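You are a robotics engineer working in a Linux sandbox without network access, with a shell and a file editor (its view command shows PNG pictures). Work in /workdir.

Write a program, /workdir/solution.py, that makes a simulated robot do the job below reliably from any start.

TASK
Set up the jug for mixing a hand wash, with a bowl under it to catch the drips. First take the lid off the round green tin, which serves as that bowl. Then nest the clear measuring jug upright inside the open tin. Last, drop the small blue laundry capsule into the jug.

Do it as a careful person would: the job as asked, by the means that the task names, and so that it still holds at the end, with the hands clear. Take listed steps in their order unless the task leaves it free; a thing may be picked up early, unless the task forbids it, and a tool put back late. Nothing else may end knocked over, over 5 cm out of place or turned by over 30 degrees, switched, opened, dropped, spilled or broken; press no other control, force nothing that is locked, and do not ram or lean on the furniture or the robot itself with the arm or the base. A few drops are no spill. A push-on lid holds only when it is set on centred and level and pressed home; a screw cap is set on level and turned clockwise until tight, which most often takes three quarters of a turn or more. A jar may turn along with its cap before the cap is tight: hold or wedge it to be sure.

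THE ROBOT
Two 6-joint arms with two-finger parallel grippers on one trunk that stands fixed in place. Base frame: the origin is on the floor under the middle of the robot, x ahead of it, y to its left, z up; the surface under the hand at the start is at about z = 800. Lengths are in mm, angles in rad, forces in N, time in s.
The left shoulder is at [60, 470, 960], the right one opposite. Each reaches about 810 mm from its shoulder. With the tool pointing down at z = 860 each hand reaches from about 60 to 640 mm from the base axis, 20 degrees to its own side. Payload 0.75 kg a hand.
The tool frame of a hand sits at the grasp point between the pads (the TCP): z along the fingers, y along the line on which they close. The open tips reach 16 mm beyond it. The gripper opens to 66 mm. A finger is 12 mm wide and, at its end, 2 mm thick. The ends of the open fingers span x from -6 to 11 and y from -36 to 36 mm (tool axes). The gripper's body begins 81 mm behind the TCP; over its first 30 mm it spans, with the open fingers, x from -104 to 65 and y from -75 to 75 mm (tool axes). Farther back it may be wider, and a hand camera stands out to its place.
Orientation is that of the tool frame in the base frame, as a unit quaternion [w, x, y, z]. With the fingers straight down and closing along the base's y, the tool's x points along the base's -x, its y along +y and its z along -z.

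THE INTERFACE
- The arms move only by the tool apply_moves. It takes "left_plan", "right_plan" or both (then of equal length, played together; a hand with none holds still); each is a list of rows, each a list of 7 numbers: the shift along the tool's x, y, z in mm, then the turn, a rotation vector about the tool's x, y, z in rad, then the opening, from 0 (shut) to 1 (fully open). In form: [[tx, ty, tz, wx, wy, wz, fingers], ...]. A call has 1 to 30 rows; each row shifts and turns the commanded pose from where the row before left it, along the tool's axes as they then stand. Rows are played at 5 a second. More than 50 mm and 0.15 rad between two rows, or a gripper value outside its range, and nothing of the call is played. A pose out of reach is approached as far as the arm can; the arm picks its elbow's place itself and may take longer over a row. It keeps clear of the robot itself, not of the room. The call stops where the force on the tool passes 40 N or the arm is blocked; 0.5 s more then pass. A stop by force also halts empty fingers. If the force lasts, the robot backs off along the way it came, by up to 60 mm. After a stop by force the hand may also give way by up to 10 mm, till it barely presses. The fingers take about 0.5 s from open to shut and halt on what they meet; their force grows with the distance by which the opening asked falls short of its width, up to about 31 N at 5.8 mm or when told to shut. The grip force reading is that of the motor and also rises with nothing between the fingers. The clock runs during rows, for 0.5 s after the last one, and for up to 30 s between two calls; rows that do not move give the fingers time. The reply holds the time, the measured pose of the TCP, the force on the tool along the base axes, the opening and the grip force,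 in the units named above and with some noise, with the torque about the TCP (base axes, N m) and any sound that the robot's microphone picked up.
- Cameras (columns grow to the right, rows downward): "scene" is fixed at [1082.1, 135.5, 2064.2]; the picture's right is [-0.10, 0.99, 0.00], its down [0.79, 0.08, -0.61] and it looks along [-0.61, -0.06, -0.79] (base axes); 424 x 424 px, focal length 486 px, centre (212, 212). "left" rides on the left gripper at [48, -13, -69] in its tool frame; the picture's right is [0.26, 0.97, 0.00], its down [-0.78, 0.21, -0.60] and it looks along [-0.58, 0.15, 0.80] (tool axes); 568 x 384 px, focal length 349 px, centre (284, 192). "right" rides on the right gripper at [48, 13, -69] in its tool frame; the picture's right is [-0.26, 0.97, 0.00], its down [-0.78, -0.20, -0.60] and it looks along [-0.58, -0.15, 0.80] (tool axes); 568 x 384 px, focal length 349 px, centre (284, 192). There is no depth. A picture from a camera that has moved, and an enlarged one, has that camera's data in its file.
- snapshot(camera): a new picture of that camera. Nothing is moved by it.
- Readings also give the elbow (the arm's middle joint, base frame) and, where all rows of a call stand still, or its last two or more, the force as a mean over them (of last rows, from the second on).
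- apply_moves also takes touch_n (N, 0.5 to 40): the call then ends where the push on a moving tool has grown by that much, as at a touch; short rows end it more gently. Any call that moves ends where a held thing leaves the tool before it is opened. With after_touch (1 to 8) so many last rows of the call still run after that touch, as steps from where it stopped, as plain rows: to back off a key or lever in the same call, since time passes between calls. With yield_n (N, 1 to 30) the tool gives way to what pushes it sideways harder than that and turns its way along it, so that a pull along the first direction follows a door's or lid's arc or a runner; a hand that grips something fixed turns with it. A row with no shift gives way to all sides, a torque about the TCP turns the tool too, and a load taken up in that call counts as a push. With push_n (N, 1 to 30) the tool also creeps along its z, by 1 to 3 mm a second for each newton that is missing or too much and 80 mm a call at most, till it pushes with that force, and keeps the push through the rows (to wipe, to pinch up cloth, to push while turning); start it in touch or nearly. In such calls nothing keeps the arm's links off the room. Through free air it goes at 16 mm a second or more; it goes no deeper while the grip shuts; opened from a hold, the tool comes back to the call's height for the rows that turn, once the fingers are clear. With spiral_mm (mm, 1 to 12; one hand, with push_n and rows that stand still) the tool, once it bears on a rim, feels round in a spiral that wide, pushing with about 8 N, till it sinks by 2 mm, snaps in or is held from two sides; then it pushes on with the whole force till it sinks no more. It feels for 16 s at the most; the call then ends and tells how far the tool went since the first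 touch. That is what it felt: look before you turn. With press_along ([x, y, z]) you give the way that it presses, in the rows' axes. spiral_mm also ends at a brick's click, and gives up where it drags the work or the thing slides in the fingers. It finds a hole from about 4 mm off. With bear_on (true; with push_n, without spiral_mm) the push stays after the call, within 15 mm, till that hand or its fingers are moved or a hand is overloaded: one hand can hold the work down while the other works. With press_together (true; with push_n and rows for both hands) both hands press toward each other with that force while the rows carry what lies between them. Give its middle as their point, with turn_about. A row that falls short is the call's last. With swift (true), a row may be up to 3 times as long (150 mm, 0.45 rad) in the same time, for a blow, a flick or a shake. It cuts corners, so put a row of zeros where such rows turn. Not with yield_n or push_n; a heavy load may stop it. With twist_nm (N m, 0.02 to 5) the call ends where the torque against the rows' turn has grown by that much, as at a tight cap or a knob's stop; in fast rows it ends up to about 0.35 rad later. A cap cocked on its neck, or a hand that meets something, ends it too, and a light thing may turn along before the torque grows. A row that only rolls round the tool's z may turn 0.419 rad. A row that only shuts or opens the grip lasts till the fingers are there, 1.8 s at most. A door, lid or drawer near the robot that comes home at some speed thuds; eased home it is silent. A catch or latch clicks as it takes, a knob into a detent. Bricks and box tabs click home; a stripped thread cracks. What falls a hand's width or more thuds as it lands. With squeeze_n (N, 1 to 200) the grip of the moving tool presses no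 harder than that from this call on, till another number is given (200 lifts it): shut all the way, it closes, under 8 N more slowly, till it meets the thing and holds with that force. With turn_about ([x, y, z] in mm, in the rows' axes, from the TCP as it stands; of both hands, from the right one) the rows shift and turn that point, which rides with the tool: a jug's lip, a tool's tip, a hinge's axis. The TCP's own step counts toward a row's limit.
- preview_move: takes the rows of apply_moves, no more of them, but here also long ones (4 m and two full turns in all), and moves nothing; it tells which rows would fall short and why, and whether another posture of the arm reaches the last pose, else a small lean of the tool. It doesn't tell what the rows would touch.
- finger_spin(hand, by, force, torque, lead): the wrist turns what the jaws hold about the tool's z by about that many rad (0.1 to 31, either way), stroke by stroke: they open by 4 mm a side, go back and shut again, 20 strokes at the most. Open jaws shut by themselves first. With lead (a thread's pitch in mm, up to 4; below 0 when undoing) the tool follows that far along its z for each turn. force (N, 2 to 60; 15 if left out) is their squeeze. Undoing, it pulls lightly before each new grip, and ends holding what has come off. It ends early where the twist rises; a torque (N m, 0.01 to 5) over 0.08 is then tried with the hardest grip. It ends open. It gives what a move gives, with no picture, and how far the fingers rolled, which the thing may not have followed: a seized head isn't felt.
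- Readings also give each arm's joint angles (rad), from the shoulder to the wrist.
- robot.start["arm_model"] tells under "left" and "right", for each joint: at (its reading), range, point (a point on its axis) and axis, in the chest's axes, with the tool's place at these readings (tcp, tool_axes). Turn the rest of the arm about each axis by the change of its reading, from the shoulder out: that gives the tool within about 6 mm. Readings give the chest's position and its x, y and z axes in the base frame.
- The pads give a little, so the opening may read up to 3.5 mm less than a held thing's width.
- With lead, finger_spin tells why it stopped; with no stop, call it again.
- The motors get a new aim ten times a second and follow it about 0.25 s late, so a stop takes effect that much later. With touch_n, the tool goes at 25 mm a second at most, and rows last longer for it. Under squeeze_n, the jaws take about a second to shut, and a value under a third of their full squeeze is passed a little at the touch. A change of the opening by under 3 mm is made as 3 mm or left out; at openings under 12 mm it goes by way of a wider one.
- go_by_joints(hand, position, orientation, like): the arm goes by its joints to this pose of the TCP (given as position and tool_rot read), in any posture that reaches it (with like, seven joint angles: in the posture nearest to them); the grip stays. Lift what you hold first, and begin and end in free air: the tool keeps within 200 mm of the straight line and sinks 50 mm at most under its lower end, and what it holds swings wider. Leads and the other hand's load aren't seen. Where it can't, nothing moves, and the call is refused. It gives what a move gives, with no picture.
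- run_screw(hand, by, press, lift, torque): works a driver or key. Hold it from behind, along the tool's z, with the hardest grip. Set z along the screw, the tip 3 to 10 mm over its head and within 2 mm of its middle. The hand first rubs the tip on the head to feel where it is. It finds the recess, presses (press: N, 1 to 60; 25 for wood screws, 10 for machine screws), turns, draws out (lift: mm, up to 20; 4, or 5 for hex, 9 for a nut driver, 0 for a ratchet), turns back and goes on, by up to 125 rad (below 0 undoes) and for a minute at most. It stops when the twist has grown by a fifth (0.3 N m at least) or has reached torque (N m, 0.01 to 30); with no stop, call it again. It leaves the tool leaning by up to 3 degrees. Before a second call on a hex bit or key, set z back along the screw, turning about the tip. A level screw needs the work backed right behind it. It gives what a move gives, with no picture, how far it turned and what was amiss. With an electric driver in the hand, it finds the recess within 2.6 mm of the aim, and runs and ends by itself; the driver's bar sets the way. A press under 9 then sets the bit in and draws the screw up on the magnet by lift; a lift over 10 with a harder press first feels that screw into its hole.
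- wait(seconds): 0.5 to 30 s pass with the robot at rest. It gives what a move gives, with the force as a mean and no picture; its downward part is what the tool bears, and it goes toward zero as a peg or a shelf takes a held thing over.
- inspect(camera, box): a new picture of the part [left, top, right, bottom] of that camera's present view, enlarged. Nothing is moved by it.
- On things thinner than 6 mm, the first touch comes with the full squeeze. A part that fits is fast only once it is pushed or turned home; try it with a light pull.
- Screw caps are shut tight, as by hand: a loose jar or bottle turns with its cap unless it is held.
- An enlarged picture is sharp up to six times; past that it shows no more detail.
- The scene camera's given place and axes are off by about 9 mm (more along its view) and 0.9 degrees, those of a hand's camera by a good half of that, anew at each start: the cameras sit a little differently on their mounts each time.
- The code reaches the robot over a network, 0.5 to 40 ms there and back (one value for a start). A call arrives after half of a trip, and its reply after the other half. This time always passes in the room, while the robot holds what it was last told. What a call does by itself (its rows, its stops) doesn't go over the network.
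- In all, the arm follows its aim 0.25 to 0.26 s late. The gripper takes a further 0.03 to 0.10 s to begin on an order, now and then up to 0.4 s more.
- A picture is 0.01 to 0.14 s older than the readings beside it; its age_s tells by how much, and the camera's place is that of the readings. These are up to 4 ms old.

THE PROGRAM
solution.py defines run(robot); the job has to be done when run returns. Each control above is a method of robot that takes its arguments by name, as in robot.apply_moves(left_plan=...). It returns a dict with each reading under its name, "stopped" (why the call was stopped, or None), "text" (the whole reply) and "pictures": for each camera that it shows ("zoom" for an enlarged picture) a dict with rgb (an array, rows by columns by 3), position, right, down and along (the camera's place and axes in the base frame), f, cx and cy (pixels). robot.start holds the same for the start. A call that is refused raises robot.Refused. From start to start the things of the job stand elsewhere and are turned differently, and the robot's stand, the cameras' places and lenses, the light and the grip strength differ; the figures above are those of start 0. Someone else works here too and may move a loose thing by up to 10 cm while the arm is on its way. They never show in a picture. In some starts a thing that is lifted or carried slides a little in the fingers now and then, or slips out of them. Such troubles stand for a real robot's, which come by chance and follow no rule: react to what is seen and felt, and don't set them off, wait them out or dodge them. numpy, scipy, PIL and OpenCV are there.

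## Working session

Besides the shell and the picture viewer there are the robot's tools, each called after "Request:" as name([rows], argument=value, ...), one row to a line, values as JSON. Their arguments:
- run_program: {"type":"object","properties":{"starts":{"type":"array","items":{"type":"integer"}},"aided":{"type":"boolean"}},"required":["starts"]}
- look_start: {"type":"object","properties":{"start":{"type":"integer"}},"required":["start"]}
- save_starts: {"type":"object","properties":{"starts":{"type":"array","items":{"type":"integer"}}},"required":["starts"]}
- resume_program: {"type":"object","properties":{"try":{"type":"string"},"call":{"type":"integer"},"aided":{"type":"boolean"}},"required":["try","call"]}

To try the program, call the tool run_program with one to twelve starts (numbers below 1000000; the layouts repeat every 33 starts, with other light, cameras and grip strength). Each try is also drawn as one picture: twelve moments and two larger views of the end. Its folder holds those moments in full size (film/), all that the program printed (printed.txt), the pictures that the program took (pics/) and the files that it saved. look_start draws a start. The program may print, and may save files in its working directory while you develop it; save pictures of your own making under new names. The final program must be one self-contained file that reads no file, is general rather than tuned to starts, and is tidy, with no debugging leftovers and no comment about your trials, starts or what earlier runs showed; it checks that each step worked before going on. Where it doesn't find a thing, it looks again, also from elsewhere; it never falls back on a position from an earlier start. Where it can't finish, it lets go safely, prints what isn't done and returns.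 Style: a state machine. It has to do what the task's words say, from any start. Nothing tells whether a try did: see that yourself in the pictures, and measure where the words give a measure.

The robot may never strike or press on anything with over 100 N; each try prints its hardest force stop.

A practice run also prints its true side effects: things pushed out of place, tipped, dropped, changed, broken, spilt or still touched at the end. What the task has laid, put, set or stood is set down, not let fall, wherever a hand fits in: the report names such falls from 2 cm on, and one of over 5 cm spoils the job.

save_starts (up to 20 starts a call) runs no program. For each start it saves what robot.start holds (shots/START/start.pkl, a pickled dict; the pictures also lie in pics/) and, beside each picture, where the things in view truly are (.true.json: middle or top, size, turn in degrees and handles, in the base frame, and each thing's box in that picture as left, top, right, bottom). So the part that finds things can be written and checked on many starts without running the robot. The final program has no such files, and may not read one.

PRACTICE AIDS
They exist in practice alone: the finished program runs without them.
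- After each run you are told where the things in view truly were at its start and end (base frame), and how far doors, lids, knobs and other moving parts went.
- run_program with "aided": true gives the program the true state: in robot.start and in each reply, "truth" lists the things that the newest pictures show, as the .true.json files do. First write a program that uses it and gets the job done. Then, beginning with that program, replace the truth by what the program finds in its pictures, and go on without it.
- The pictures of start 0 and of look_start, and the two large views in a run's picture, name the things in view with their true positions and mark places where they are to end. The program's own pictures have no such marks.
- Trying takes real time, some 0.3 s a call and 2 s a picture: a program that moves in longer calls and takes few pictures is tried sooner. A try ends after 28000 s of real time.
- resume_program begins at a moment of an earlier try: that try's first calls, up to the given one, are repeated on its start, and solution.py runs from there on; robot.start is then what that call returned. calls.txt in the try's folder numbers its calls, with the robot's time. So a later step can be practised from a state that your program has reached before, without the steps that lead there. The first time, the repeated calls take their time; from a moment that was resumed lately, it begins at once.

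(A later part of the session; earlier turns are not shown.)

```bash
cd /workdir && cat src/37_things.py src/40_hand.py src/45_paths.py src/50_plans.py
```

```text
# ---------------------------------------------------------------- things

def beads(count, radius, z, size):
    """A level ring of spheres."""
    return np.c_[radius * heading(ring(count)) + z * UP, np.full(count, size)]


@dataclass(frozen=True, eq=False)
class Kind:
    """What a thing looks like, and spheres along its edges that stand for its bulk."""
    name: str
    spheres: np.ndarray
    shape: object
    round_shape: object = None      # the same from all sides, for things whose yaw matters
    yaws: object = ()
    held_shape: object = None       # what shows of it in the fingers
    foot: float = 0.0               # height of its foot above the table
    least_support: float = 0.62
    slant: float = 0.0              # of the line of sight that shows it best

    @property
    def radius(self):
        return (norm(self.spheres[:, :2]) + self.spheres[:, 3]).max()

    @property
    def foot_radius(self):
        low = self.spheres[self.spheres[:, 2] <= self.spheres[:, 3]]
        return (norm(low[:, :2]) + low[:, 3]).max(initial=CAPSULE_HALF[0])

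    @property
    def height(self):
        return (self.spheres[:, 2] + self.spheres[:, 3]).max()


def capsule_kind(half):
    """The capsule with these half sizes, the last of them upright."""
    corners = lattice((-1, 1), (-1, 1), 1) * (half - 9) + half * UP
    return Kind("capsule", np.c_[corners, np.full(4, 10.0)], partial(box_shape, half),
                partial(round_box_shape, half), ring(24)[:12])


LID = Kind("lid", np.vstack([beads(20, LID_RADIUS - 8, 8, 8), beads(6, 35, 8, 8), (0, 0, 23, 11)]),
           lid_shape, held_shape=lid_shape)
SEATED_LID = replace(LID, shape=seated_lid_shape, foot=LID_SEAT)
TIN = Kind("tin", beads(28, TIN_RADIUS - 3, TIN_HEIGHT - 3, 4), open_tin_shape, slant=0.5)
JUG = Kind("jug", np.vstack([np.c_[jug_rim(ring(30)), np.full(30, 2.0)], beads(14, JUG_FOOT - 3, 3, 3),
                             [(74, 0, 130, 10), (91, 0, 128, 10), (92, 0, 86, 10), (92, 0, 44, 10)]]),
           jug_shape, round_jug_shape, ring(36), jug_foot_shape, least_support=0.55)
CAPSULES = tuple(capsule_kind(CAPSULE_HALF[order]) for order in ([0, 1, 2], [0, 2, 1], [1, 2, 0]))


@dataclass(frozen=True)
class Thing:
    kind: Kind
    pose: Pose

    @property
    def position(self):
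        return self.pose.position

    @property
    def cylinders(self):
        """Upright cylinders (x, y, top, radius) that stand for the thing as an obstacle."""
        radii = self.kind.spheres[:, 3:]
        return np.c_[self.pose.apply(self.kind.spheres[:, :3]) + radii * UP, radii]


def leeway(kind, tilt, spin=1e-4):
    """How freely a fit may shift, tilt and spin a thing."""
    tilt, spin = (0.02, 0.3) if kind in CAPSULES else (tilt, spin)
    return [30.0, 30.0, 10.0, tilt, tilt, spin]


def best_of(sightings, least_support, least_seen):
    good = [s for s in sightings if s.support > least_support and s.seen > least_seen]
    return max(good, key=lambda sighting: sighting.merit, default=None)


def best_guess(view, shape, poses, shifts, tolerance):
    """Of these poses with each of these shifts, the one that meets the picture best."""
    score = np.array([scores(view, shape, pose.position + shifts, pose.axes, tolerance) for pose in poses])
    i, j = np.unravel_index(np.argmax(score), score.shape)
    return poses[i].shifted(shifts[j])


def locate(view, kind, place, radius):
    """A clear sighting of a thing of unknown yaw that stands within a radius of a place."""
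    guess = Pose(flat(place) + (TABLE + kind.foot) * UP)
    ticks = np.linspace(-12, 12, 11) if kind in CAPSULES else 0.0
    sightings = []
    for pose in search(view, kind.round_shape or kind.shape, guess, radius, (-9, -1, 7, 15, 23)):
        sighting = fit(view, kind.round_shape or kind.shape, pose, leeway(kind, 0.08))
        if kind.round_shape:
            turned = [sighting.pose @ Pose(np.zeros(3), about(2, yaw)) for yaw in kind.yaws]
            pose = best_guess(view, kind.shape, turned, lattice(ticks, ticks, 0.0), 1)
            sighting = fit(view, kind.shape, pose, leeway(kind, 0.08, 0.3))
        if kind in CAPSULES or -18 < sighting.pose.position[2] - guess.position[2] < 28:
            sightings.append(sighting)
    return best_of(sightings, kind.least_support, 0.25)


def locate_nested(view, jug, tin):
    """A clear sighting of the jug standing upright in a tin that has this pose."""
    ticks = np.arange(-22.0, 23.0, 2.0)
    shifts = lattice(ticks, ticks, (0.0, 3.0, 6.0))
    poses = [tin @ Pose(TIN_FLOOR * UP, about(2, jug.pose.yaw + yaw)) for yaw in np.linspace(-0.6, 0.6, 11)]
    guess = best_guess(view, jug_top_shape, poses, shifts[norm(shifts) < 23], 1)
    return best_of([fit(view, jug_top_shape, guess, [10.0, 10.0, 2.0, 0.02, 0.02, 0.3])], 0.48, 0.3)


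def track(view, thing, radius):
    """A clear sighting of a thing within a radius of where it is expected."""
    kind = thing.kind
    heights = np.linspace(-0.5, 0.5, 5) * min(radius, 30)
    guesses = [thing.pose] + search(view, kind.shape, thing.pose, radius, heights, count=2)
    sightings = [fit(view, kind.shape, pose, leeway(kind, 0.04), thing.pose) for pose in guesses]
    return best_of([s for s in sightings if norm(s.pose.position - thing.position) < radius], 0.43, 0.12)


def track_held(view, kind, tool, grasp):
    """A clear sighting of a held thing, which may have slid and swivelled between the pads."""
    view, shape, unmoved = copy(view), partial(reframed, kind.held_shape, grasp), Pose(np.zeros(3))
    view.pose = tool.inverse() @ view.pose
    slides = lattice(np.arange(-6, 7, 2), (-1.5, 0, 1.5), np.arange(-4, 39, 3))
    swivels = [Pose(np.zeros(3), about(1, angle)) for angle in np.linspace(-0.5, 0.5, 33)]
    sightings = []
    for guess in (unmoved, best_guess(view, shape, swivels, slides, 4)):
        slip = fit(view, shape, guess, [0.5, 0.3, 0.5, 0.01, 0.03, 0.003], unmoved)
        if (abs(slip.pose.position - 17 * UP) < (10, 5, 25)).all():
            sightings.append(replace(slip, pose=tool @ slip.pose @ grasp.inverse()))
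    return best_of(sightings, 0.5, 0.15)


def blue_in(view, jug):
    """Whether something of the capsule's colour and size lies on the jug's floor, in any pose."""
    offsets = lattice(np.arange(-70, 71, 2), np.arange(-70, 71, 2), 15)
    pixels = view.project(jug.pose.apply(offsets))
    blue = view.sees(pixels) & (view.sample("blue", pixels) > BLUE_INSIDE.contrast)
    inside = (blue & (norm(flat(offsets)) < JUG_FOOT)).sum()
    return 4 * inside > 450 and inside > 0.7 * blue.sum()


# ---------------------------------------------------------------- hands

# Corners of a finger in tool axes; y counts from its pad.
FINGER_CORNERS = np.array(
    [(x, y, z) for xs, ys, z in (((-2.3, 7.8), (0, 1), 16), ((-21, 20), (24,), -36),
                                 ((-26, 25), (6, 28), -52), ((-24, 27), (7, 28), -63))
     for x in xs for y in ys], float)


def eased(steps):
    """Fractions up to 1, at most 1/steps apart, and closer at both ends."""
    n = int(steps) + (3 if steps > 1.5 else 1)
    speed = np.minimum(np.minimum(np.arange(1, n + 1), np.arange(n, 0, -1)), 3)
    return (np.cumsum(speed) / speed.sum())[:, None]


class Hand(Arm):
    """An arm with its camera. It learns by how much its wrist's joints are off their readings."""

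    def __init__(self, link, side):
        super().__init__(link, side)
        self.given_mount = self.reading.inverse() @ given_pose(link.robot.start["pictures"][side])
        self.mount = self.given_mount
        self.offsets = np.zeros(3)
        self.offset_covariance = np.diag([0.04, 0.03, 0.055]) ** 2
        self.mishaps = []           # poses in which a step failed; plans avoid them

    def wrist_joints(self, q):
        """The axes of the wrist's three joints, as columns."""
        forearm = self.forearm_axes(q)
        return np.stack([forearm[..., 2], forearm[..., 1], (forearm @ about(1, q[..., 4]))[..., 2]], -1)

    def pose(self, q):
        """The tool's true pose at these angles."""
        return self.reading_at(q).turned(turn(self.wrist_joints(q) @ self.offsets))

    def solve(self, pose):
        """The angles at which the tool truly has this pose."""
        return self.angles_for(pose.turned(turn(-self.wrist_joints(self.angles_for(pose)) @ self.offsets)))

    @property
    def tool(self):
        return self.pose(self.angles)

    def line(self, start, end, step=20.0):
        """The angles along a straight move that eases in and out."""
        shift, twist = end.position - start.position, turn_vector(end.axes @ start.axes.T)
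        s = eased(max(norm(shift) / step, norm(twist) / min(0.1, step / 150)))
        return self.solve(start.shifted(s * shift).turned(turn(s * twist)))

    def arc(self, start, end, step=35.0):
        """The angles along a move in which all joints turn evenly."""
        poses = self.pose(np.linspace(start, end, 9))
        pieces = poses[:-1].inverse() @ poses[1:]
        steps = max(norm(pieces.position).sum() / step, norm(turn_vector(pieces.axes)).sum() / 0.125)
        return start + eased(steps) * (end - start)

    def move(self, pose, step=20.0):
        path = self.line(self.tool, pose, step)
        if not self.reaches(path[-1], 1.0) or abs(np.diff(np.vstack([self.angles, path]), axis=0)).max() > 0.5:
            raise Setback(f"the {self.side} arm is at the end of its reach")
        self.follow(path)

    def calibrate(self):
        """Find where the camera sits from the outline of the fingers. Tells whether it was clear."""
        camera = Pose(self.given_mount.position)
        view = View(self.link.picture(self.side), self.given_mount)
        fingers = fit(view, fingers_shape(self.gap, camera.position), camera,
                      [4.0] * 3 + [0.006] * 3, spreads=(30, 30, 20, 12, 8, 4, 2, 2))
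        if fingers.support > 0.75:
            self.mount = camera @ fingers.pose.inverse() @ self.given_mount
        return fingers.support > 0.75

    def look(self):
        view = View(self.link.picture(self.side), self.tool @ self.mount)
        for sign in (1, -1):
            view.hide(self.tool.apply((FINGER_CORNERS + (0, self.gap / 2, 0)) * (1, sign, 1)), 4)
        return view

    def level_by(self, view, sighting):
        """Learn from the apparent tilt of a thing, unless it truly leans; correct view and sighting."""
        tool, joints = self.tool, self.wrist_joints(self.angles)
        tilt = turn_vector(swing(sighting.pose.axes[:, 2], UP))[:2]
        covariance = self.offset_covariance + np.eye(3) * 0.003 ** 2
        noise = 3 * sighting.covariance[3:5, 3:5] + np.eye(2) * 0.008 ** 2
        spread = joints[:2] @ covariance @ joints[:2].T + noise
        if tilt @ np.linalg.solve(spread, tilt) < 4.0 ** 2:
            gain = covariance @ joints[:2].T @ np.linalg.inv(spread)
            self.offsets = self.offsets + gain @ tilt
            self.offset_covariance = covariance - gain @ joints[:2] @ covariance
            correction = self.tool @ tool.inverse()
            view.pose, sighting.pose = correction @ view.pose, correction @ sighting.pose


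# ---------------------------------------------------------------- clear paths

# Spheres (x, y, z, radius) that cover the hand, in tool axes; a finger's y counts from its pad.
BODY_SPHERES = np.array(
    [(x, y, -91, 16) for x in (-5, 13) for y in (-62, -37, -12, 12, 37, 62)]
    + [(52, 13, -85, 15), (52, -13, -85, 15), (-88, 0, -121, 28), (-60, 0, -132, 24),
       (0, 0, -125, 36), (0, 0, -165, 34), (0, 0, -200, 36)], float)
FINGER_SPHERES = np.array(
    [(2.5, 1, 10, 5), (2.5, 4, -4, 8), (-4, 9, -20, 10), (9, 9, -20, 10), (-10, 14, -38, 13),
     (13, 14, -38, 13), (-14, 16, -57, 15), (17, 16, -57, 15)], float)
PATH_CLEARANCE = 30.0
SMALL_THINGS = (0.0, 0.0, TABLE + 45, 3000.0)       # a layer in which anything may lie
ALL_THINGS = (0.0, 0.0, TABLE + 150, 3000.0)


def hand_spheres(gap):
    finger = FINGER_SPHERES + (0, gap / 2, 0, 0)
    return np.vstack([BODY_SPHERES, finger, finger * (1, -1, 1, 1)])


def cylinder_gap(centres, radii, cylinders):
    """Least distance from spheres to upright cylinders (x, y, top, radius)."""
    x, y, z = np.moveaxis(centres, -1, 0).astype(np.float32, order="C")
    least = np.full(x.shape, np.inf, np.float32)
    for cx, cy, top, radius in np.asarray(cylinders, np.float32):
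        beside, above = np.sqrt((x - cx) ** 2 + (y - cy) ** 2) - radius, z - top
        outside = np.sqrt(np.maximum(beside, 0) ** 2 + np.maximum(above, 0) ** 2)
        least = np.minimum(least, outside + np.minimum(np.maximum(beside, above), 0))
    return (least - radii).min(-1)


def clearance(hand, q, riding, cylinders):
    """For rows of angles, the room between cylinders and an arm with spheres riding on its tool."""
    elbow, wrist = hand.elbow(q)[:, None], hand.wrist(q)[:, None]
    s = np.linspace(0, 1, 8, endpoint=False)[:, None]
    centres = [hand.pose(q)[:, None].apply(riding[:, :3]),
               elbow + s * (wrist - elbow), elbow + s[:5] * (hand.shoulder - elbow)]
    return cylinder_gap(np.hstack(centres), np.r_[riding[:, 3], np.full(8, 32.0), np.full(5, 45.0)], cylinders)


def ascent(hand, pose, height, step):
    """Angles from a pose straight up to a height, drawing in only where the reach demands it."""
    start, rise = hand.solve(pose), height - pose.position[2]
    if rise < 1:
        return start[None]
    shifts = eased(rise / step) * rise * UP
    lines = hand.wrist(start) + shifts - hand.shoulder
    most = np.sqrt(np.maximum(max(hand.reach, hand.stretch(start)) ** 2 - lines[:, 2] ** 2, 150.0 ** 2))
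    shifts -= unit(flat(lines)) * np.maximum(norm(flat(lines)) - most, 0)[:, None]
    return np.vstack([start, hand.solve(Pose(pose.position + shifts, np.tile(pose.axes, (len(shifts), 1, 1))))])


def route(hand, start, end, cylinders, riding, step=35.0):
    """Angles that lead from pose to pose over the things in the way, and the least room on it."""
    options = []
    for height in min(start.position[2], end.position[2]) + np.arange(0, 281, 35):
        up, down = ascent(hand, start, height, 0.7 * step), ascent(hand, end, height, 0.7 * step)[::-1]
        across = hand.arc(up[-1], down[0], step)
        path = np.vstack([up, across, down[1:]])
        room = clearance(hand, path, riding, cylinders)
        between = room[len(up) - 1:len(up) + len(across)].min()
        if between >= PATH_CLEARANCE:
            return path[1:], room.min()
        options.append((between + room.min(), path[1:], room.min()))
    return max(options, key=lambda option: option[0])[1:]


# ---------------------------------------------------------------- planning

PAD_X = 2.5                 # the pads' middle lies this far along the tool's x
CARRY_HEIGHT = 90.0         # of a carried thing's foot above the table
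HAND_CLEARANCE = 12.0
DROP_GAP = 50.0
HOVER = 34.0                # from this height over a thing, the fingertips are steered by the camera


@dataclass(frozen=True)
class Grip:
    """The ways to hold a kind of thing."""
    grasps: Pose            # of the tool, in the thing's axes
    costs: np.ndarray
    depth: float            # how far the fingertips reach down past the thing's top
    open_gap: float
    held_gaps: tuple        # the opening reads between these while it is held
    squeeze: float
    tolerance: tuple        # of the aim: along the pads, across them and in height


def pinch(contact, axes, depth):
    """Tool poses that have a point between the pads, at this depth along the tool's z."""
    return Pose(contact - axes @ (PAD_X, 0, depth), axes)


def knob_grip():
    yaw, lean = grid(ring(24), np.linspace(-0.6, 0.45, 8))
    return Grip(pinch(KNOB_HEIGHT * UP, tool_axes(yaw, lean), 6.0), 4 * (lean + 0.1) ** 2,
                22.0, 56.0, (14.0, 24.0), 200.0, (3.0, 4.0, 3.0))


def rim_grip():
    """A pinch of the jug's wall, away from its handle and its spout."""
    away = np.linspace(0.6, 2.35, 11)
    azimuth, side, lean = grid(np.r_[away, -away], (1.0, -1.0), np.linspace(-0.56, 0.16, 13))
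    taper = (JUG_RIM - JUG_FOOT) / JUG_HEIGHT
    contact = heading(azimuth) * (JUG_RIM - 14 * taper) + (JUG_HEIGHT - 14) * UP
    grasps = pinch(contact, tool_axes(azimuth - side * np.pi / 2, lean, -side * taper), -14.0)
    costs = np.where(lean > -0.2, 10, 3) * (lean + 0.2) ** 2 + 0.6 * (abs(azimuth) - 1.6) ** 2
    return Grip(grasps, costs, 44.0, 44.0, (0.8, 12.0), 200.0, (6.0, 3.0, 4.0))


def capsule_grip(kind):
    yaw, lean = grid(ring(32) - np.pi / 32, np.linspace(-0.9, 0.3, 9))
    costs = 2.5 * (lean + 0.1) ** 2 + 0.25 * wrap(4 * yaw) ** 2 + 0.2 * np.sin(yaw) ** 2
    grasps = pinch((0.4 * kind.height + 3) * UP, tool_axes(yaw, lean), 9.5)
    return Grip(grasps, costs, 24.0, 60.0, (10.0, 52.0), 8.0, (4.0, 5.0, 3.0))


GRIPS = {LID: knob_grip(), SEATED_LID: knob_grip(), JUG: rim_grip(),
         **{kind: capsule_grip(kind) for kind in CAPSULES}}


@dataclass(frozen=True)
class Plan:
    """Which hand takes a thing how, and the pose in which the thing is to be let go."""
    hand: Hand
    thing: Thing
    grasp: Pose
    goal: Pose
    cost: float

    @property
    def grip(self):
        return GRIPS[self.thing.kind]


def cheapest(plans):
    return min(filter(None, plans), key=lambda plan: plan.cost, default=None)


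def effort(hand, tools, rise, gap, cylinders, slack):
    """What it costs a hand to take these poses and rise from them; infinite where it can't."""
    low, high = hand.solve(tools), hand.solve(tools.shifted(rise * UP))
    able = hand.reaches(low, slack) & hand.reaches(high, slack)
    q = low[able]
    room = np.minimum(clearance(hand, q, hand_spheres(gap), cylinders),
                      clearance(hand, q, BODY_SPHERES, [(0, 0, TABLE + 5, 3000)]))
    strain = np.maximum(hand.stretch(high[able]) - hand.reach + 50, 0) / 50
    twist = np.maximum(abs(q[:, 5]) - 2.5, 0) + np.maximum(abs(q[:, 3]) - 0.8, 0)
    costs = np.full(len(able), np.inf)
    costs[able] = np.where(room < HAND_CLEARANCE * (1 - 0.7 * slack), np.inf,
                           strain ** 2 + twist + 3 * np.maximum(1 - room / 45, 0) ** 2)
    for tool in hand.mishaps:
        alike = (tools.axes * tool.axes).sum((-1, -2)) > 1 + 2 * np.cos(0.6)
        costs += 2 * (alike & (norm(flat(tools.position - tool.position)) < 40))
    return costs


def picking_costs(hand, thing, cylinders, rise, slack):
    grip = GRIPS[thing.kind]
    return grip.costs + effort(hand, thing.pose @ grip.grasps, rise, grip.open_gap, cylinders, slack)


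def ranked(costs, count):
    return np.argsort(costs)[:min(np.isfinite(costs).sum(), count)]


def carried(pose):
    return Pose(flat(pose.position) + (TABLE + CARRY_HEIGHT) * UP, pose.axes)


def loaded_spheres(kind, grasp):
    """The spheres of a hand that holds a thing."""
    load = np.c_[grasp.inverse().apply(kind.spheres[:, :3]), kind.spheres[:, 3]]
    return np.vstack([hand_spheres(np.mean(GRIPS[kind].held_gaps)), load])


def can_carry(plan, cylinders):
    """Whether the hand can take the thing straight to its goal."""
    path = plan.hand.line(carried(plan.thing.pose) @ plan.grasp, carried(plan.goal) @ plan.grasp)
    riding = loaded_spheres(plan.thing.kind, plan.grasp)
    return (abs(np.diff(path, axis=0)).max(initial=0) < 0.3 and plan.hand.reaches(path, 0.6).all()
            and clearance(plan.hand, path, riding, cylinders).min() > HAND_CLEARANCE)


def crowding(kind, cylinders, goals):
    """What it costs to stand a thing in these poses, near others."""
    room = cylinder_gap(goals[:, None].apply(kind.spheres[:, :3]), kind.spheres[:, 3], cylinders)
    return np.where(room < 22, np.inf, np.maximum(1 - room / 60, 0))


def plan_move(hand, thing, spot, cylinders, slack, goal_costs=None):
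    """The best way for a hand to stand a thing upright on a spot."""
    grip, spot = GRIPS[thing.kind], np.array(spot)
    goal_costs = goal_costs or partial(crowding, thing.kind, cylinders)
    if norm(spot - hand.shoulder) > hand.reach + hand.last:
        return None
    picking = picking_costs(hand, thing, cylinders, max(TABLE + CARRY_HEIGHT - thing.position[2], grip.depth + HOVER), slack)
    index, extra = grid(ranked(picking, 200), np.linspace(-1.2, 1.2, 9))
    if len(index) == 0:
        return None
    swept = bearing(spot - hand.shoulder) - bearing(thing.position - hand.shoulder) + extra
    goals = Pose(np.tile(spot, (len(index), 1)), about(2, thing.pose.yaw + swept))
    costs = (picking[index] + 0.3 * swept ** 2 + goal_costs(goals)
             + effort(hand, goals @ grip.grasps[index], CARRY_HEIGHT, grip.open_gap, cylinders, slack))
    plans = (Plan(hand, thing, grip.grasps[index[i]], goals[i], costs[i]) for i in ranked(costs, 12))
    return next((plan for plan in plans if can_carry(plan, cylinders)), None)


def viewpoint(hand, tool):
    """A pose from which a hand sees past the capsule to where its tool is to go."""
    poses = [tool @ Pose(np.array([20.0, y, -85.0])) for y in (-55.0, 55.0)]
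    return min(poses, key=lambda pose: hand.stretch(hand.solve(pose)))


def drop_pose(hand, jug, slack):
    """The best pose of the tool in the jug's mouth, and its cost."""
    yaw, lean, depth = grid(ring(24), np.linspace(-0.9, 0.0, 10), (12.0, 0.0, -10.0))
    tools = jug.pose @ pinch((JUG_HEIGHT - depth)[:, None] * UP, tool_axes(yaw, lean), 9.5)
    costs = (2 * (lean + 0.35) ** 2 + 0.06 * (12 - depth) + 0.05 * hand.solve(tools)[:, 5] ** 2
             + effort(hand, tools, 30.0, DROP_GAP, jug.cylinders, slack))
    return tools[np.argmin(costs)], costs.min()


def plan_drop(hand, capsule, jug, cylinders, slack):
    """The best way for a hand to bring the capsule into the jug's mouth."""
    grip = GRIPS[capsule.kind]
    tool, cost = drop_pose(hand, jug, slack)
    costs = cost + picking_costs(hand, capsule, cylinders, grip.depth + HOVER, slack)
    for i in ranked(costs, 10):
        start, end = (capsule.pose @ grip.grasps[i]).shifted(20 * UP), viewpoint(hand, tool)
        if route(hand, start, end, cylinders, hand_spheres(grip.open_gap))[1] > HAND_CLEARANCE * (1 - 0.7 * slack):
            return Plan(hand, capsule, grip.grasps[i], tool @ grip.grasps[i].inverse(), costs[i])
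    return None
```

```bash
cd /workdir && cat src/60_bench.py src/70_errand.py
```

```text
# ---------------------------------------------------------------- looking at the table

WORK_AREA = ((190, 710), (-640, 640))
CELL = 10
SEARCH_RADIUS = 130.0
FINGER_ROOM = 55.0
LOOKOUT_HEIGHT = TABLE + 220        # least height of a hand that does not know what is under it


def table_points(spacing):
    x, y = grid(*(np.arange(low, high + 1, spacing) for low, high in WORK_AREA))
    return np.c_[x, y, np.full(len(x), TABLE)]


CELLS = table_points(CELL).reshape(-1, np.ptp(WORK_AREA[1]) // CELL + 1, 3)


def rest_pose(hand, yaw=0.0, lean=0.0):
    axes = tool_axes(yaw, lean)
    return Pose(hand.shoulder + (220, 30 * np.sign(hand.shoulder[1]), 390) + hand.last * axes[:, 2], axes)


def lookout(hand, place, best_slant):
    """The best pose from which a hand's camera looks down on a place, and its cost."""
    spin, slant, distance = grid(ring(16), np.linspace(0, 0.9, 10), (335.0, 375.0, 420.0, 480.0))
    sight = tool_axes(bearing(place - hand.shoulder), slant) @ about(2, spin)
    cameras = Pose(flat(place) + TABLE * UP - distance[:, None] * sight[..., 2], sight @ about(0, -0.1))
    tools = cameras @ hand.mount.inverse()
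    q = hand.solve(tools)
    costs = 6 * (slant - best_slant) ** 2 + 0.006 * distance + 0.1 * abs(q - hand.angles).sum(-1)
    costs[~hand.reaches(q) | (tools.position[:, 2] < LOOKOUT_HEIGHT)] = np.inf
    return tools[np.argmin(costs)], costs.min()


def outline(place, radius, height):
    return np.vstack([flat(place) + beads(16, radius, TABLE + z, 0)[:, :3] for z in (0, height)])


class Bench:
    """The things on the table as last seen, and the empty hands' moves over them."""

    def __init__(self, link):
        self.link = link
        self.hands = [Hand(link, side) for side in SIDES]
        self.things = {}
        self.views = []             # since the survey began
        self.scene = None
        self.front = np.inf         # the table is known to come this near to the robot

    def cylinders(self, but=None):
        return np.vstack([np.empty((0, 4))] + [t.cylinders for name, t in self.things.items() if name != but])

    def go(self, hand, pose, layer=ALL_THINGS):
        """Bring a hand to a pose, over the things; the other hand makes way first."""
        for other in self.hands:
            if other is not hand:
                self.park(other)
        self.fly(hand, pose, layer)

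    def fly(self, hand, pose, layer=ALL_THINGS):
        cylinders = np.vstack([self.cylinders(), layer])
        hand.follow(route(hand, hand.tool, pose, cylinders, hand_spheres(hand.gap))[0])

    def park(self, hand):
        if norm(hand.tool.position - rest_pose(hand).position) > 40:
            self.fly(hand, rest_pose(hand))

    def forget_views(self):
        self.views, self.scene = [], None

    def look_at(self, place, slant=0.0):
        options = [(hand, *lookout(hand, place, slant)) for hand in self.hands]
        hand, pose, cost = min(options, key=lambda option: option[2])
        if not np.isfinite(cost):
            raise Setback("no hand can look there")
        self.go(hand, pose)
        self.views.append(hand.look())
        return hand, self.views[-1]

    def places(self, kinds):
        """Where to look for a thing: where it was, where the scene camera suggests, everywhere."""
        last = self.things.get(kinds[0].name)
        if last:
            yield last.position
        if self.scene is None:
            for hand in self.hands:
                self.park(hand)
            self.scene = View(self.link.picture("scene"))
        points = table_points(6)
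        score = np.max([scores(self.scene, kind.round_shape or kind.shape, points + kind.foot * UP, np.eye(3), 1)
                        for kind in kinds], 0)
        yield from points[peaks(points, score * (score > 0.3), 2, 90.0)]
        near = last.position if last else points.mean(0)
        sweep = lattice((330.0, 510.0), np.linspace(-475, 475, 6), TABLE)
        yield from sweep[np.argsort(norm(sweep - near))]

    def sight(self, kinds, place, radius):
        hand, view = self.look_at(place, kinds[0].slant)
        found = [(sighting, kind) for kind in kinds if (sighting := locate(view, kind, place, radius))]
        if not found:
            return None, None
        sighting, kind = max(found, key=lambda option: option[0].merit)
        if kind not in CAPSULES:
            hand.level_by(view, sighting)
        return sighting, kind

    def find(self, *kinds):
        """Find a thing that may look like any of these kinds."""
        for place in self.places(kinds):
            sighting, kind = self.sight(kinds, place, SEARCH_RADIUS)
            if sighting and sighting.seen < 0.7:
                sighting, kind = self.sight(kinds, sighting.pose.position, 50.0)
            if sighting:
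                position = flat(sighting.pose.position) + (TABLE + kind.foot) * UP
                self.things[kind.name] = Thing(kind, Pose(position, sighting.pose.axes))
                return self.things[kind.name]
        raise Setback(f"the {kinds[0].name} is nowhere to be seen")

    def find_nested(self):
        """The jug, if the newest view shows it standing in the tin."""
        view, tin = self.views[-1], self.things["tin"]
        outer = "jug" in self.things and track(view, tin, 32.0)
        inner = outer and locate_nested(view, self.things["jug"], outer.pose)
        if inner:
            relative = outer.pose.inverse() @ inner.pose
            self.things["jug"] = Thing(replace(JUG, shape=partial(nested_shape, relative)), tin.pose @ relative)
            return self.things["jug"]
        return None

    def floor_plan(self):
        """Which cells of the table were seen bare, and which were seen and never bare."""
        bare, seen = np.zeros((2, *CELLS.shape[:2]), bool)
        for view in self.views:
            view = copy(view)
            view.valid = view.valid.copy()
            for thing in self.things.values():
                view.hide(outline(thing.position, thing.kind.radius + 12, thing.kind.foot + thing.kind.height), 2)
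            pixels = view.project(CELLS)
            shown = view.sees(pixels) & (CELLS[..., 0] > self.front) & (unit(view.pose.position - CELLS)[..., 2] > 0.6)
            if shown.sum() < 100:
                continue
            colour = cv2.remap(cv2.GaussianBlur(view.rgb, (0, 0), 3).astype(np.float32),
                               pixels.astype(np.float32), None, cv2.INTER_LINEAR)
            light = np.log(colour.mean(-1) + 30)
            odd = shown & ((light > np.percentile(light[shown], 35) + 0.42)
                           | (np.ptp(colour, axis=-1) > 0.3 * (colour.max(-1) + 20)))
            odd = cv2.dilate(odd.astype(np.uint8), np.ones((3, 3))) > 0
            bare |= shown & ~odd
            seen |= shown | odd
        return bare, seen & ~bare

    def spots(self, thing):
        """Spots with room for a thing, the best first: each with its cost and whether it was seen bare."""
        bare, cluttered = self.floor_plan()
        radius = max(thing.kind.radius, FINGER_ROOM)
        cover = disc(round(radius / CELL) - 1)
        unknown = cv2.filter2D((~bare).astype(np.float32), -1, cover / cover.sum())
        room = CELL * cv2.distanceTransform((~cluttered).astype(np.uint8), cv2.DIST_L2, 5).clip(0, 50) - radius
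        usable = (room > 0) & (CELLS[..., 0] > self.front + thing.kind.foot_radius - CELL)
        costs = 0.15 * norm(flat(CELLS - thing.position)) + 15 * unknown - 0.5 * np.minimum(room, 30)
        for other in self.things.values():
            if other is not thing:
                room = cylinder_gap(CELLS[..., None, :], thing.kind.foot_radius, other.cylinders)
                usable &= (room > 25) & (norm(flat(CELLS - other.position)) > other.kind.radius + thing.kind.foot_radius)
                costs -= np.minimum(room, 45) if other.kind is TIN else 0.7 * np.minimum(room, 100)
        return [(tuple(CELLS[usable][i]), costs[usable][i] / 30, unknown[usable][i] < 0.04)
                for i in peaks(CELLS[usable], 1000 - costs[usable], 80, 35.0)]

    def plan_aside(self, thing, planner):
        """The best of a planner's plans to put a thing on a bare spot."""
        planner, looked = cache(planner), []
        for _ in range(8):
            plan, least, is_bare = None, np.inf, True
            for spot, cost, bare in self.spots(thing):
                if cost < least and (option := planner(spot)) and cost + option.cost < least:
                    plan, least, is_bare = option, cost + option.cost, bare
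            if is_bare or any(norm(plan.goal.position - place) < 30 for place in looked):
                return plan
            looked.append(plan.goal.position)
            self.look_at(plan.goal.position)
        return None


# ---------------------------------------------------------------- handling

JUG_SEAT = Pose(np.array([3.0, 0.0, TIN_FLOOR]))        # off centre, so that its handle clears the tin
SINKING_FORCE = 7.0         # what the joints' friction reads as while the hand sinks freely


class Errand:
    """One thing's way from where it lies to where it is let go."""

    def __init__(self, bench, plan):
        self.bench, self.plan = bench, plan
        self.hand, self.grip, self.kind = plan.hand, plan.grip, plan.thing.kind
        self.first_grasp = self.grasp = plan.grasp
        self.origin = plan.thing.pose
        self.holding = False

    @property
    def sag(self):
        """By how much the hand was lower than it read when it took the thing."""
        return np.clip(self.origin.position[2] - self.plan.thing.position[2], 0.0, 15.0)

    def watch(self, name, radius):
        """Measure a thing's pose anew from the hand."""
        thing, view = self.bench.things[name], self.hand.look()
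        if self.holding and self.kind in CAPSULES:
            bulk = np.vstack([beads(12, self.kind.radius + 3, z, 0)[:, :3] for z in (-4, self.kind.height + 2)])
            view.hide((self.hand.tool @ self.grasp.inverse()).apply(bulk), 4)
        sighting = track(view, thing, radius)
        if sighting is None:
            raise Setback(f"the {name} is no longer where it was")
        if thing.kind not in CAPSULES and not self.holding:
            self.hand.level_by(view, sighting)
        self.bench.things[name] = Thing(thing.kind, sighting.pose)
        return sighting.pose

    def steer(self):
        """Come down to the grasp in stages, looking after every move; gives the thing's pose."""
        hand, name = self.hand, self.kind.name
        pose = self.watch(name, 32.0)
        for height in (self.grip.depth + 13, 10.0, 0.0):
            for attempt in range(6):
                hand.move((pose @ self.grasp).shifted(height * UP), 10.0)
                pose = self.watch(name, 12.0)
                miss = pose.apply(self.grasp.position) + height * UP - hand.tool.position
                miss = miss @ about(2, bearing(hand.tool.axes[:, 1]) + np.pi / 2)
                if (abs(miss) < np.array(self.grip.tolerance) * (1 + height / self.grip.depth + attempt / 4)).all():
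                    break
            else:
                raise Setback(f"the hand does not settle over the {name}")
        return pose

    def pick_up(self):
        hand, grip = self.hand, self.grip
        self.bench.go(hand, (self.plan.thing.pose @ self.grasp).shifted((grip.depth + HOVER) * UP), SMALL_THINGS)
        hand.grip(grip.open_gap)
        self.origin = self.steer()
        miss = (self.origin @ self.grasp).inverse().apply(hand.tool.position)
        self.first_grasp = self.grasp = self.grasp @ Pose(miss * (1, 0, 1))
        hand.grip(0.0, 6, squeeze_n=grip.squeeze)
        self.holding = True
        self.check_hold()
        hand.move(hand.tool.shifted(18 * UP), 5.0)
        self.check_hold()

    def check_hold(self):
        least, most = self.grip.held_gaps
        self.holding = self.holding and least < self.hand.gap < most
        if not self.holding:
            raise Setback(f"the {self.kind.name} is not in the fingers")

    def watch_load(self):
        """Measure how the thing sits in the fingers now."""
        self.check_hold()
        view, tool = self.hand.look(), self.hand.tool
        if self.kind.held_shape and (sighting := track_held(view, self.kind, tool, self.first_grasp)):
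            self.grasp = sighting.pose.inverse() @ tool
        return view

    def bring(self, pose, step=14.0):
        """Move the held thing to a pose, setting it upright as far as the reach allows."""
        pose = pose.shifted(self.sag * UP)
        planned = (pose @ self.plan.grasp).axes
        righting = turn_vector(swing(planned @ self.grasp.axes[2], UP))
        for share in (1.0, 0.5, 0.0):
            tool = Pose(pose.position, turn(share * righting) @ planned @ self.grasp.axes.T) @ self.grasp
            if self.hand.reaches(self.hand.solve(tool), 0.3):
                break
        self.hand.move(tool, step)
        self.check_hold()

    def carry(self):
        self.watch_load()
        self.bring(carried(Pose(self.origin.position, about(2, self.origin.yaw))))
        self.watch_load()
        self.bring(carried(self.plan.goal), 20.0)

    def set_down(self, pose):
        """Lower the thing until it stands, let go and rise."""
        hand = self.hand
        self.watch_load()
        self.bring(pose.shifted(12 * UP), 8.0)
        pressed = 0.0
        for _ in range(22):
            height = hand.reading.position[2]
            hand.push(-2.5 * UP)
            pressed = max(pressed + 2.5 - (height - hand.reading.position[2]), 0)
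            if pressed > (2.5 if hand.force[2] > SINKING_FORCE + 4 else 6.0):
                break
        hand.push(0.7 * pressed * UP)
        self.bench.things[self.kind.name] = Thing(self.kind, pose)
        self.let_go()

    def let_go(self):
        self.hand.grip(max(self.grip.open_gap - 10, self.hand.gap + 12), 4, squeeze_n=200)
        self.holding = False
        self.hand.follow(ascent(self.hand, self.hand.tool, self.hand.tool.position[2] + self.grip.depth + HOVER, 10.0))
        self.hand.grip(FULL_GAP)

    def put_aside(self):
        self.pick_up()
        self.carry()
        self.set_down(self.plan.goal)

    def centre_over_tin(self, height):
        """Bring the jug's foot over the tin's middle at this height; gives the pose that it is to have."""
        for attempt in range(6):
            view, tin = self.watch_load(), self.bench.things["tin"]
            sighting = track(view, tin, 32.0) or locate(view, TIN, tin.position, SEARCH_RADIUS)
            if sighting is None:
                raise Setback("the tin is not under the jug")
            self.bench.things["tin"] = Thing(TIN, sighting.pose)
            goal = Pose(flat(sighting.pose.position) + TABLE * UP, self.plan.goal.axes) @ JUG_SEAT
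            jug = self.hand.tool @ self.grasp.inverse()
            if norm(flat(jug.position - goal.position)) < 5 + attempt:
                return goal
            self.bring(goal.shifted((height - TIN_FLOOR) * UP), 8.0)
        raise Setback("the jug does not settle over the tin")

    def nest(self):
        self.pick_up()
        self.carry()
        goal = self.centre_over_tin(CARRY_HEIGHT)
        for height in (72.0, 45.0):
            self.bring(goal.shifted((height - TIN_FLOOR) * UP), 8.0)
            goal = self.centre_over_tin(height)
        self.set_down(goal)

    def drop(self):
        self.pick_up()
        hand, tool = self.hand, self.plan.goal @ self.plan.grasp
        relative = self.bench.things["jug"].pose.inverse() @ tool
        cylinders = np.vstack([self.bench.cylinders(but="capsule"), SMALL_THINGS])
        riding = loaded_spheres(self.kind, self.grasp)
        hand.follow(route(hand, hand.tool, viewpoint(hand, tool), cylinders, riding, 25.0)[0])
        self.check_hold()
        jug = self.watch("jug", 32.0)
        for distance in (55.0, 0.0):
            hand.move(Pose(jug.apply(relative.position), tool.axes) @ Pose(-distance * UP), 10.0)
        self.bench.things["capsule"] = Thing(self.kind, jug)
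        self.let_go()

    def break_off(self):
        """Put a held thing back, and take the open hand away."""
        least, most = self.grip.held_gaps
        if self.holding and least < self.hand.gap < most:
            back = Pose(self.origin.position, about(2, self.origin.yaw))
            riding = loaded_spheres(self.kind, self.grasp)
            self.hand.follow(route(self.hand, self.hand.tool, (back @ self.grasp).shifted(25 * UP),
                                   self.bench.cylinders(but=self.kind.name), riding, 20.0)[0])
            self.set_down(back)
        else:
            self.let_go()
```

```bash
cd /workdir && cat src/80_job.py dev/t_debug.py dev/t_job.py dev/ed.py
```

```text
# ---------------------------------------------------------------- the job

class State(Enum):
    PREPARE = auto()
    SURVEY = auto()
    OPEN_TIN = auto()
    NEST_JUG = auto()
    PASS_JUG = auto()
    FREE_CAPSULE = auto()
    DROP_CAPSULE = auto()
    RECOVER = auto()
    WITHDRAW = auto()
    END = auto()


STEPS = {State.OPEN_TIN: "take the lid off the tin",
         State.NEST_JUG: "nest the jug in the tin",
         State.DROP_CAPSULE: "drop the capsule into the jug"}
ROOMY, NORMAL, TIGHT = -0.6, 0.0, 0.5       # how much of the arms' reserves a plan spends
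MOST_SURVEYS = 16
MOST_SETBACKS, MOST_ALIKE = 10, 4


class Job:
    """The state machine: each state's method returns the next state."""

    def __init__(self, robot):
        self.robot = robot
        self.bench = Bench(Link(robot))
        self.errand = None
        self.undone = list(STEPS)
        self.surveys = 0
        self.setbacks = Counter()
        self.capsule_freed = False

    def run(self):
        state = State.PREPARE
        while state is not State.END:
            try:
                state = getattr(self, state.name.lower())()
            except (Setback, self.robot.Refused) as trouble:
                print(f"{state.name}: {trouble}")
                self.setbacks[str(trouble)] += 1
                state = State.RECOVER if self.setbacks.total() < MOST_SETBACKS + 4 else State.END
        for step in self.undone:
            print(f"Not done: {STEPS[step]}.")

    def prepare(self):
        """Calibrate each hand's camera on its fingers, with something light behind them."""
        for hand in self.bench.hands:
            self.bench.park(hand)
            hand.anchor()
            hand.grip(FULL_GAP)
            for yaw, lean in ((0.0, 0.9), (0.0, 1.2), (0.7, 0.9), (-0.7, 0.9), (0.0, 0.3)):
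                self.bench.fly(hand, rest_pose(hand, yaw, lean))
                if hand.calibrate():
                    break
        return State.SURVEY

    def survey(self):
        """Find all things, and choose the first step that is not done."""
        bench = self.bench
        bench.forget_views()
        self.surveys += 1
        lid = bench.find(SEATED_LID, LID)
        if lid.kind is SEATED_LID:
            tin = bench.things["tin"] = Thing(TIN, Pose(flat(lid.position) + TABLE * UP))
        else:
            tin = bench.find(TIN)
        jug = (lid.kind is LID and bench.find_nested()) or bench.find(JUG)
        if blue_in(bench.views[-1], jug):
            capsule = bench.things["capsule"] = Thing(CAPSULES[0], jug.pose)
        else:
            capsule = bench.find(*CAPSULES)
        if self.surveys == 1 or not np.isfinite(bench.front):
            bench.front = min(tin.position[0] - TIN_RADIUS, jug.position[0] - JUG_FOOT)
        done = {State.OPEN_TIN: lid.kind is LID,
                State.NEST_JUG: norm(flat(jug.position - tin.position)) < JUG_FOOT and jug.pose.tilt < 0.12,
                State.DROP_CAPSULE: norm(flat(capsule.position - jug.position)) < JUG_FOOT - 5}
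        self.undone = [step for step in STEPS if not done[step]]
        return self.undone[0] if self.undone and self.surveys < MOST_SURVEYS else State.WITHDRAW

    def open_tin(self):
        lid = self.bench.things["lid"]
        cylinders = np.vstack([self.bench.things[name].cylinders for name in ("jug", "capsule")])
        for slack in (NORMAL, TIGHT):
            plan = self.bench.plan_aside(lid, lambda spot: cheapest(
                plan_move(hand, lid, spot, cylinders, slack) for hand in self.bench.hands))
            if plan:
                return self.carry_out(plan, Errand.put_aside)
        raise Setback("there is no spot for the lid within reach")

    def nest_jug(self):
        plan = self.plan_nesting(self.bench.things["jug"], NORMAL)
        if plan is None:
            return State.PASS_JUG
        slack = TIGHT if self.capsule_freed else NORMAL
        if not self.plan_dropping(Thing(JUG, plan.goal), self.bench.things["capsule"], slack):
            return State.FREE_CAPSULE
        return self.carry_out(plan, Errand.nest)

    def pass_jug(self):
        """No hand reaches both the jug and the tin: stand the jug where one does."""
        return self.relay(self.bench.things["jug"], self.plan_nesting)

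    def free_capsule(self):
        """The capsule lies where it can't be fetched from: lay it where it can."""
        jug = self.bench.things["jug"]
        if State.NEST_JUG in self.undone:
            jug = Thing(JUG, self.plan_nesting(jug, NORMAL).goal)
        state = self.relay(self.bench.things["capsule"], partial(self.plan_dropping, jug))
        self.capsule_freed = True
        return state

    def drop_capsule(self):
        for slack in (NORMAL, TIGHT):
            if plan := self.plan_dropping(self.bench.things["jug"], self.bench.things["capsule"], slack):
                return self.carry_out(plan, Errand.drop)
        return State.FREE_CAPSULE

    def recover(self):
        if self.errand:
            self.errand.hand.mishaps.append(self.errand.hand.tool)
            self.errand.break_off()
            self.errand = None
        hopeful = self.setbacks.total() < MOST_SETBACKS and max(self.setbacks.values()) < MOST_ALIKE
        return State.SURVEY if hopeful else State.WITHDRAW

    def withdraw(self):
        for hand in self.bench.hands:
            self.bench.park(hand)
        return State.END

    def carry_out(self, plan, action):
        self.errand = Errand(self.bench, plan)
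        action(self.errand)
        self.errand = None
        return State.SURVEY

    def plan_nesting(self, jug, slack):
        tin, capsule = self.bench.things["tin"], self.bench.things["capsule"]
        spot = flat(tin.position) + (TABLE + TIN_FLOOR) * UP

        def hindrance(goals):
            return 4 * np.maximum(1 - norm(flat(goals.apply((HANDLE_REACH, 0, 0)) - capsule.position)) / 180, 0)

        cylinders = self.bench.cylinders(but="jug")
        return cheapest(plan_move(hand, jug, spot, cylinders, slack, hindrance) for hand in self.bench.hands)

    def plan_dropping(self, jug, capsule, slack):
        cylinders = np.vstack([jug.cylinders] + [self.bench.things[name].cylinders for name in ("tin", "lid")])
        return cheapest(plan_drop(hand, capsule, jug, cylinders, slack) for hand in self.bench.hands)

    def relay(self, thing, plan_next):
        """Put a thing down on a spot from which the next step has a plan."""
        cylinders = self.bench.cylinders(but=thing.kind.name)

        def planner(slack, next_slack, spot):
            plan = cheapest(plan_move(hand, thing, spot, cylinders, slack) for hand in self.bench.hands)
            following = plan and plan_next(Thing(thing.kind, plan.goal), next_slack)
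            return following and replace(plan, cost=plan.cost + 2 * following.cost)

        for slacks in ((NORMAL, ROOMY), (TIGHT, ROOMY), (TIGHT, NORMAL)):
            if plan := self.bench.plan_aside(thing, partial(planner, *slacks)):
                return self.carry_out(plan, Errand.put_aside)
        raise Setback(f"the {thing.kind.name} is out of reach")


def run(robot):
    Job(robot).run()


# ---- dev instrumentation
_plain_run = run
def run(robot):
    import sys,os,time,pickle,traceback; sys.path.insert(0,'/workdir/dev'); from wrap import Logged
    np.set_printoptions(precision=1,suppress=True,linewidth=200)
    G=globals(); r=Logged(robot); os.makedirs('dbg',exist_ok=True); cnt=[0]
    NAMES={'lid':'lid','tin':'mending tin','jug':'measuring jug','capsule':'laundry capsule'}
    def truth(kind):
        t=r.truth.get(NAMES[kind.name]) or (r.truth.get('mending tin') if kind.name=='lid' else None)
        if not t or 'yaw' not in t: return None
        p=np.array([*t['centre'][:2],t['foot_top_z'][0]+(46 if t['name']!=NAMES[kind.name] else 0)])
        return p-14*heading(np.radians(t['yaw'])) if kind.name=='jug' else p
    last={}
    b0=G['best_of']
    def best(ss,*a): ss=list(ss); last["s"]=ss; return b0(ss,*a)
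    G['best_of']=best
    def spy(name,getkind):
        f=G[name]
        def g(view,*a,**k):
            t=time.process_time(); last['s']=[]; s=f(view,*a,**k); kind=getkind(a); x=s or max(last['s'],key=lambda s:s.merit,default=None); cnt[0]+=1
            im=(255*(view.rgb/255.)**0.75).astype(np.uint8); T=truth(kind)
            if x:
                for c in (kind.held_shape if name=='track_held' else jug_top_shape if name=='locate_nested' else kind.shape)(x.pose.inverse().apply(view.pose.position)):
                    px=trace(view,c,x.pose.position,x.pose.axes)[1]
                    for p,w,b in zip(px,c.weight*np.ones(len(px)),view.sees(px,c.edge.clear)):
                        if w>0 and b: cv2.circle(im,(int(p[0]*8),int(p[1]*8)),12,(255,0,0) if s else (255,0,255),-1,cv2.LINE_AA,3)
            msg=f"{name} {kind.name}{int(kind.foot)} "+(f"{'ok' if s else 'NO'} {x.support:.2f}/{x.seen:.2f}" if x else 'NONE')
            cv2.putText(im,f"{cnt[0]} {msg}",(3,18),0,0.6,(255,255,0),2); cv2.imwrite(f'dbg/{cnt[0]:03d}.jpg',im[...,::-1])
            pickle.dump((r.n,name,(view.pose.position,view.pose.axes),cv2.imencode('.png',view.valid)[1],[(('T',z.kind.name,z.kind.foot,z.pose.position,z.pose.axes) if isinstance(z,Thing) else ('K',z.name,z.foot) if isinstance(z,Kind) else ('P',z.position,z.axes) if isinstance(z,Pose) else ('V',z)) for z in a],getattr(view,'n',0)),open(f'dbg/{cnt[0]:03d}.pk','wb'))
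            r.say(f' #{cnt[0]}',msg,*((x.pose.position,'tilt %.1f yaw %.0f'%(np.degrees(x.pose.tilt),np.degrees(x.pose.yaw)),*(('err',x.pose.position-T) if T is not None else ())) if x else ()),'%.1fs'%(time.process_time()-t))
            return s
        G[name]=g
    for n in ('locate','track','track_held','locate_nested'):
        if n in G: spy(n,lambda a:getattr(a[0],'kind',a[0]))
    def after(cls,name,fn,before=None):
        f=getattr(cls,name)
        def g(self,*a,**k):
            if before: before(self,*a,**k)
            x=f(self,*a,**k)
            if fn: fn(self,x,*a,**k)
            return x
        setattr(cls,name,g)
    after(Hand,'look',lambda s,v:setattr(v,'n',r.n))
    after(Hand,'calibrate',lambda s,x:r.say('calib',s.side,x,s.mount.position-s.given_mount.position))
    after(Hand,'move',lambda s,x,p,*a:r.say('  move',s.side[0],p.position,'miss',s.tool.position-p.position,'F',s.force,'gap',s.gap,'str',int(s.stretch(s.angles))))
    after(Hand,'push',lambda s,x,d:r.say('  push',d[2].round(1),s.tool.position,'F',s.force))
    after(Hand,'grip',lambda s,x,*a,**k:r.say('  grip',a[0],s.gap,s.tool.position))
    after(Bench,'fly',lambda s,x,h,p,*a:r.say('  fly',h.side[0],p.position,'miss',h.tool.position-p.position,'q',h.angles))
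    def plan(s,p,a):
        T=p.thing.pose@p.grasp; r.say('PLAN',a.__name__,p.thing.kind.name,p.hand.side,'cost %.1f lean %.2f az %.0f'%(p.cost,np.arcsin(-T.axes[2,0]),np.degrees(bearing(p.grasp.position))),'goal',p.goal.position,'q',p.hand.solve(T),'offs',np.degrees(p.hand.offsets))
    after(Job,'carry_out',None,plan)
    def fp(s,x):
        cv2.imwrite(f'dbg/map{r.n:03d}.png',cv2.resize(np.dstack([x[0]*0,x[0]*160,x[1]*255]).astype(np.uint8)[::-1,::-1],None,fx=5,fy=5,interpolation=0))
    after(Bench,'floor_plan',fp)
    for st in State:
        if st is not State.END: after(Job,st.name.lower(),None,lambda s,n=st.name:r.say('STATE',n,'t=%.0f'%r.state['clock']))
    G['print']=lambda *a:(r.say('PRINT',*a),__import__('builtins').print(*a))
    if 'dev_hook' in G: dev_hook(r,after)
    try: _plain_run(r)
    except Exception: r.say(traceback.format_exc()); print("CRASH",traceback.format_exc()[-200:])
    r.say('END t=%.0f'%r.state['clock'],'MB',__import__('resource').getrusage(0).ru_maxrss//1024,'cpu %.0f'%time.process_time())
"""plan-level simulation of the whole job: python3 t_job.py seeds [layouts]"""
from env import *
import env
def sim(s,seed):
    rng=np.random.default_rng(seed*100+s);st,P=shot(s);r=env._R();r.start=st;job=Job(r);b=job.bench
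    for h in b.hands: h.offsets=rng.normal(0,1,3)*(.035,.02,.05)*(seed>0)
    T=P['mending tin'].position;J=P['measuring jug'];C=P['laundry capsule']
    b.things=dict(lid=Thing(SEATED_LID,Pose(T+46*UP)),tin=Thing(TIN,Pose(T)),jug=Thing(JUG,J),capsule=Thing(CAPSULES[0],C))
    b.front=min(T[0]-TIN_RADIUS,J.position[0]-JUG_FOOT);spool=T+(100,400,0)
    dx=P['chevron reflector'].position[0]-504 if 'chevron reflector' in P else 50
    cl=(CELLS[...,0]>570+dx)|(norm(flat(CELLS-spool))<30)|(abs(CELLS[...,1])>540)
    if 'chevron reflector' in P: cl|=norm(flat(CELLS-P['chevron reflector'].position))<45
    b.floor_plan=lambda:(~cl,cl)
    log=[];moved=[seed==0]
    def carry(plan,act):
        n=plan.thing.kind.name
        if not moved[0] and n!='lid' and rng.random()<.5:
            for _ in range(50):
                t=Thing(plan.thing.kind,plan.thing.pose.shifted(rng.uniform(50,100)*heading(rng.uniform(0,7))))
                if 270+dx-30<t.position[0]<550+dx and np.isfinite(crowding(t.kind,b.cylinders(but=n),t.pose[None]))[0] and all(norm(flat(t.position-o.position))>80 for k,o in b.things.items() if k!=n):
                    b.things[n]=t;moved[0]=True;log.append('(%s->%d,%d)'%(n[:3],*t.position[:2]));return State.SURVEY
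        log.append('%s:%s%s%.1f'%(act.__name__[:4],n[:3],plan.hand.side[0].upper(),plan.cost)+('@%d,%d'%tuple(plan.goal.position[:2]) if act is Errand.put_aside else ''))
        b.things[n]=Thing(LID if n=='lid' else plan.thing.kind,plan.goal.shifted(rng.normal(0,5,3)*(1,1,0)))
        if n=='lid' or act is not Errand.put_aside: job.undone.pop(0)
        return State.SURVEY
    job.carry_out=carry;state=State.SURVEY;t=time.time()
    try:
        for _ in range(30):
            if not job.undone: break
            state=job.undone[0] if state is State.SURVEY else getattr(job,state.name.lower())()
    except Setback as e: log.append('FAIL '+str(e))
    return not job.undone,log,time.time()-t
if __name__=='__main__':
  n=0;bad=0
  for seed in eval(sys.argv[1]):
    for s in (eval(sys.argv[2]) if len(sys.argv)>2 else range(33)):
        ok,log,t=sim(s,seed);n+=1;bad+=not ok
        if not ok or len(log)>(3 if seed==0 else 5): print(seed,s,*log,'%.0fs'%t,flush=True)
  print(bad,'of',n,'failed')
def sub(f,a,b,n=1):
    f='/workdir/src/'+f+'.py' if '/' not in f else f
    s=open(f).read(); assert s.count(a)>=1,(f,a); open(f,'w').write(s.replace(a,b) if n==0 else s.replace(a,b,n))
def cut(f,a,b,new):
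    f='/workdir/src/'+f+'.py' if '/' not in f else f
    s=open(f).read(); i=s.index(a); j=s.index(b,i) if b else len(s); open(f,'w').write(s[:i]+new+s[j:])
```

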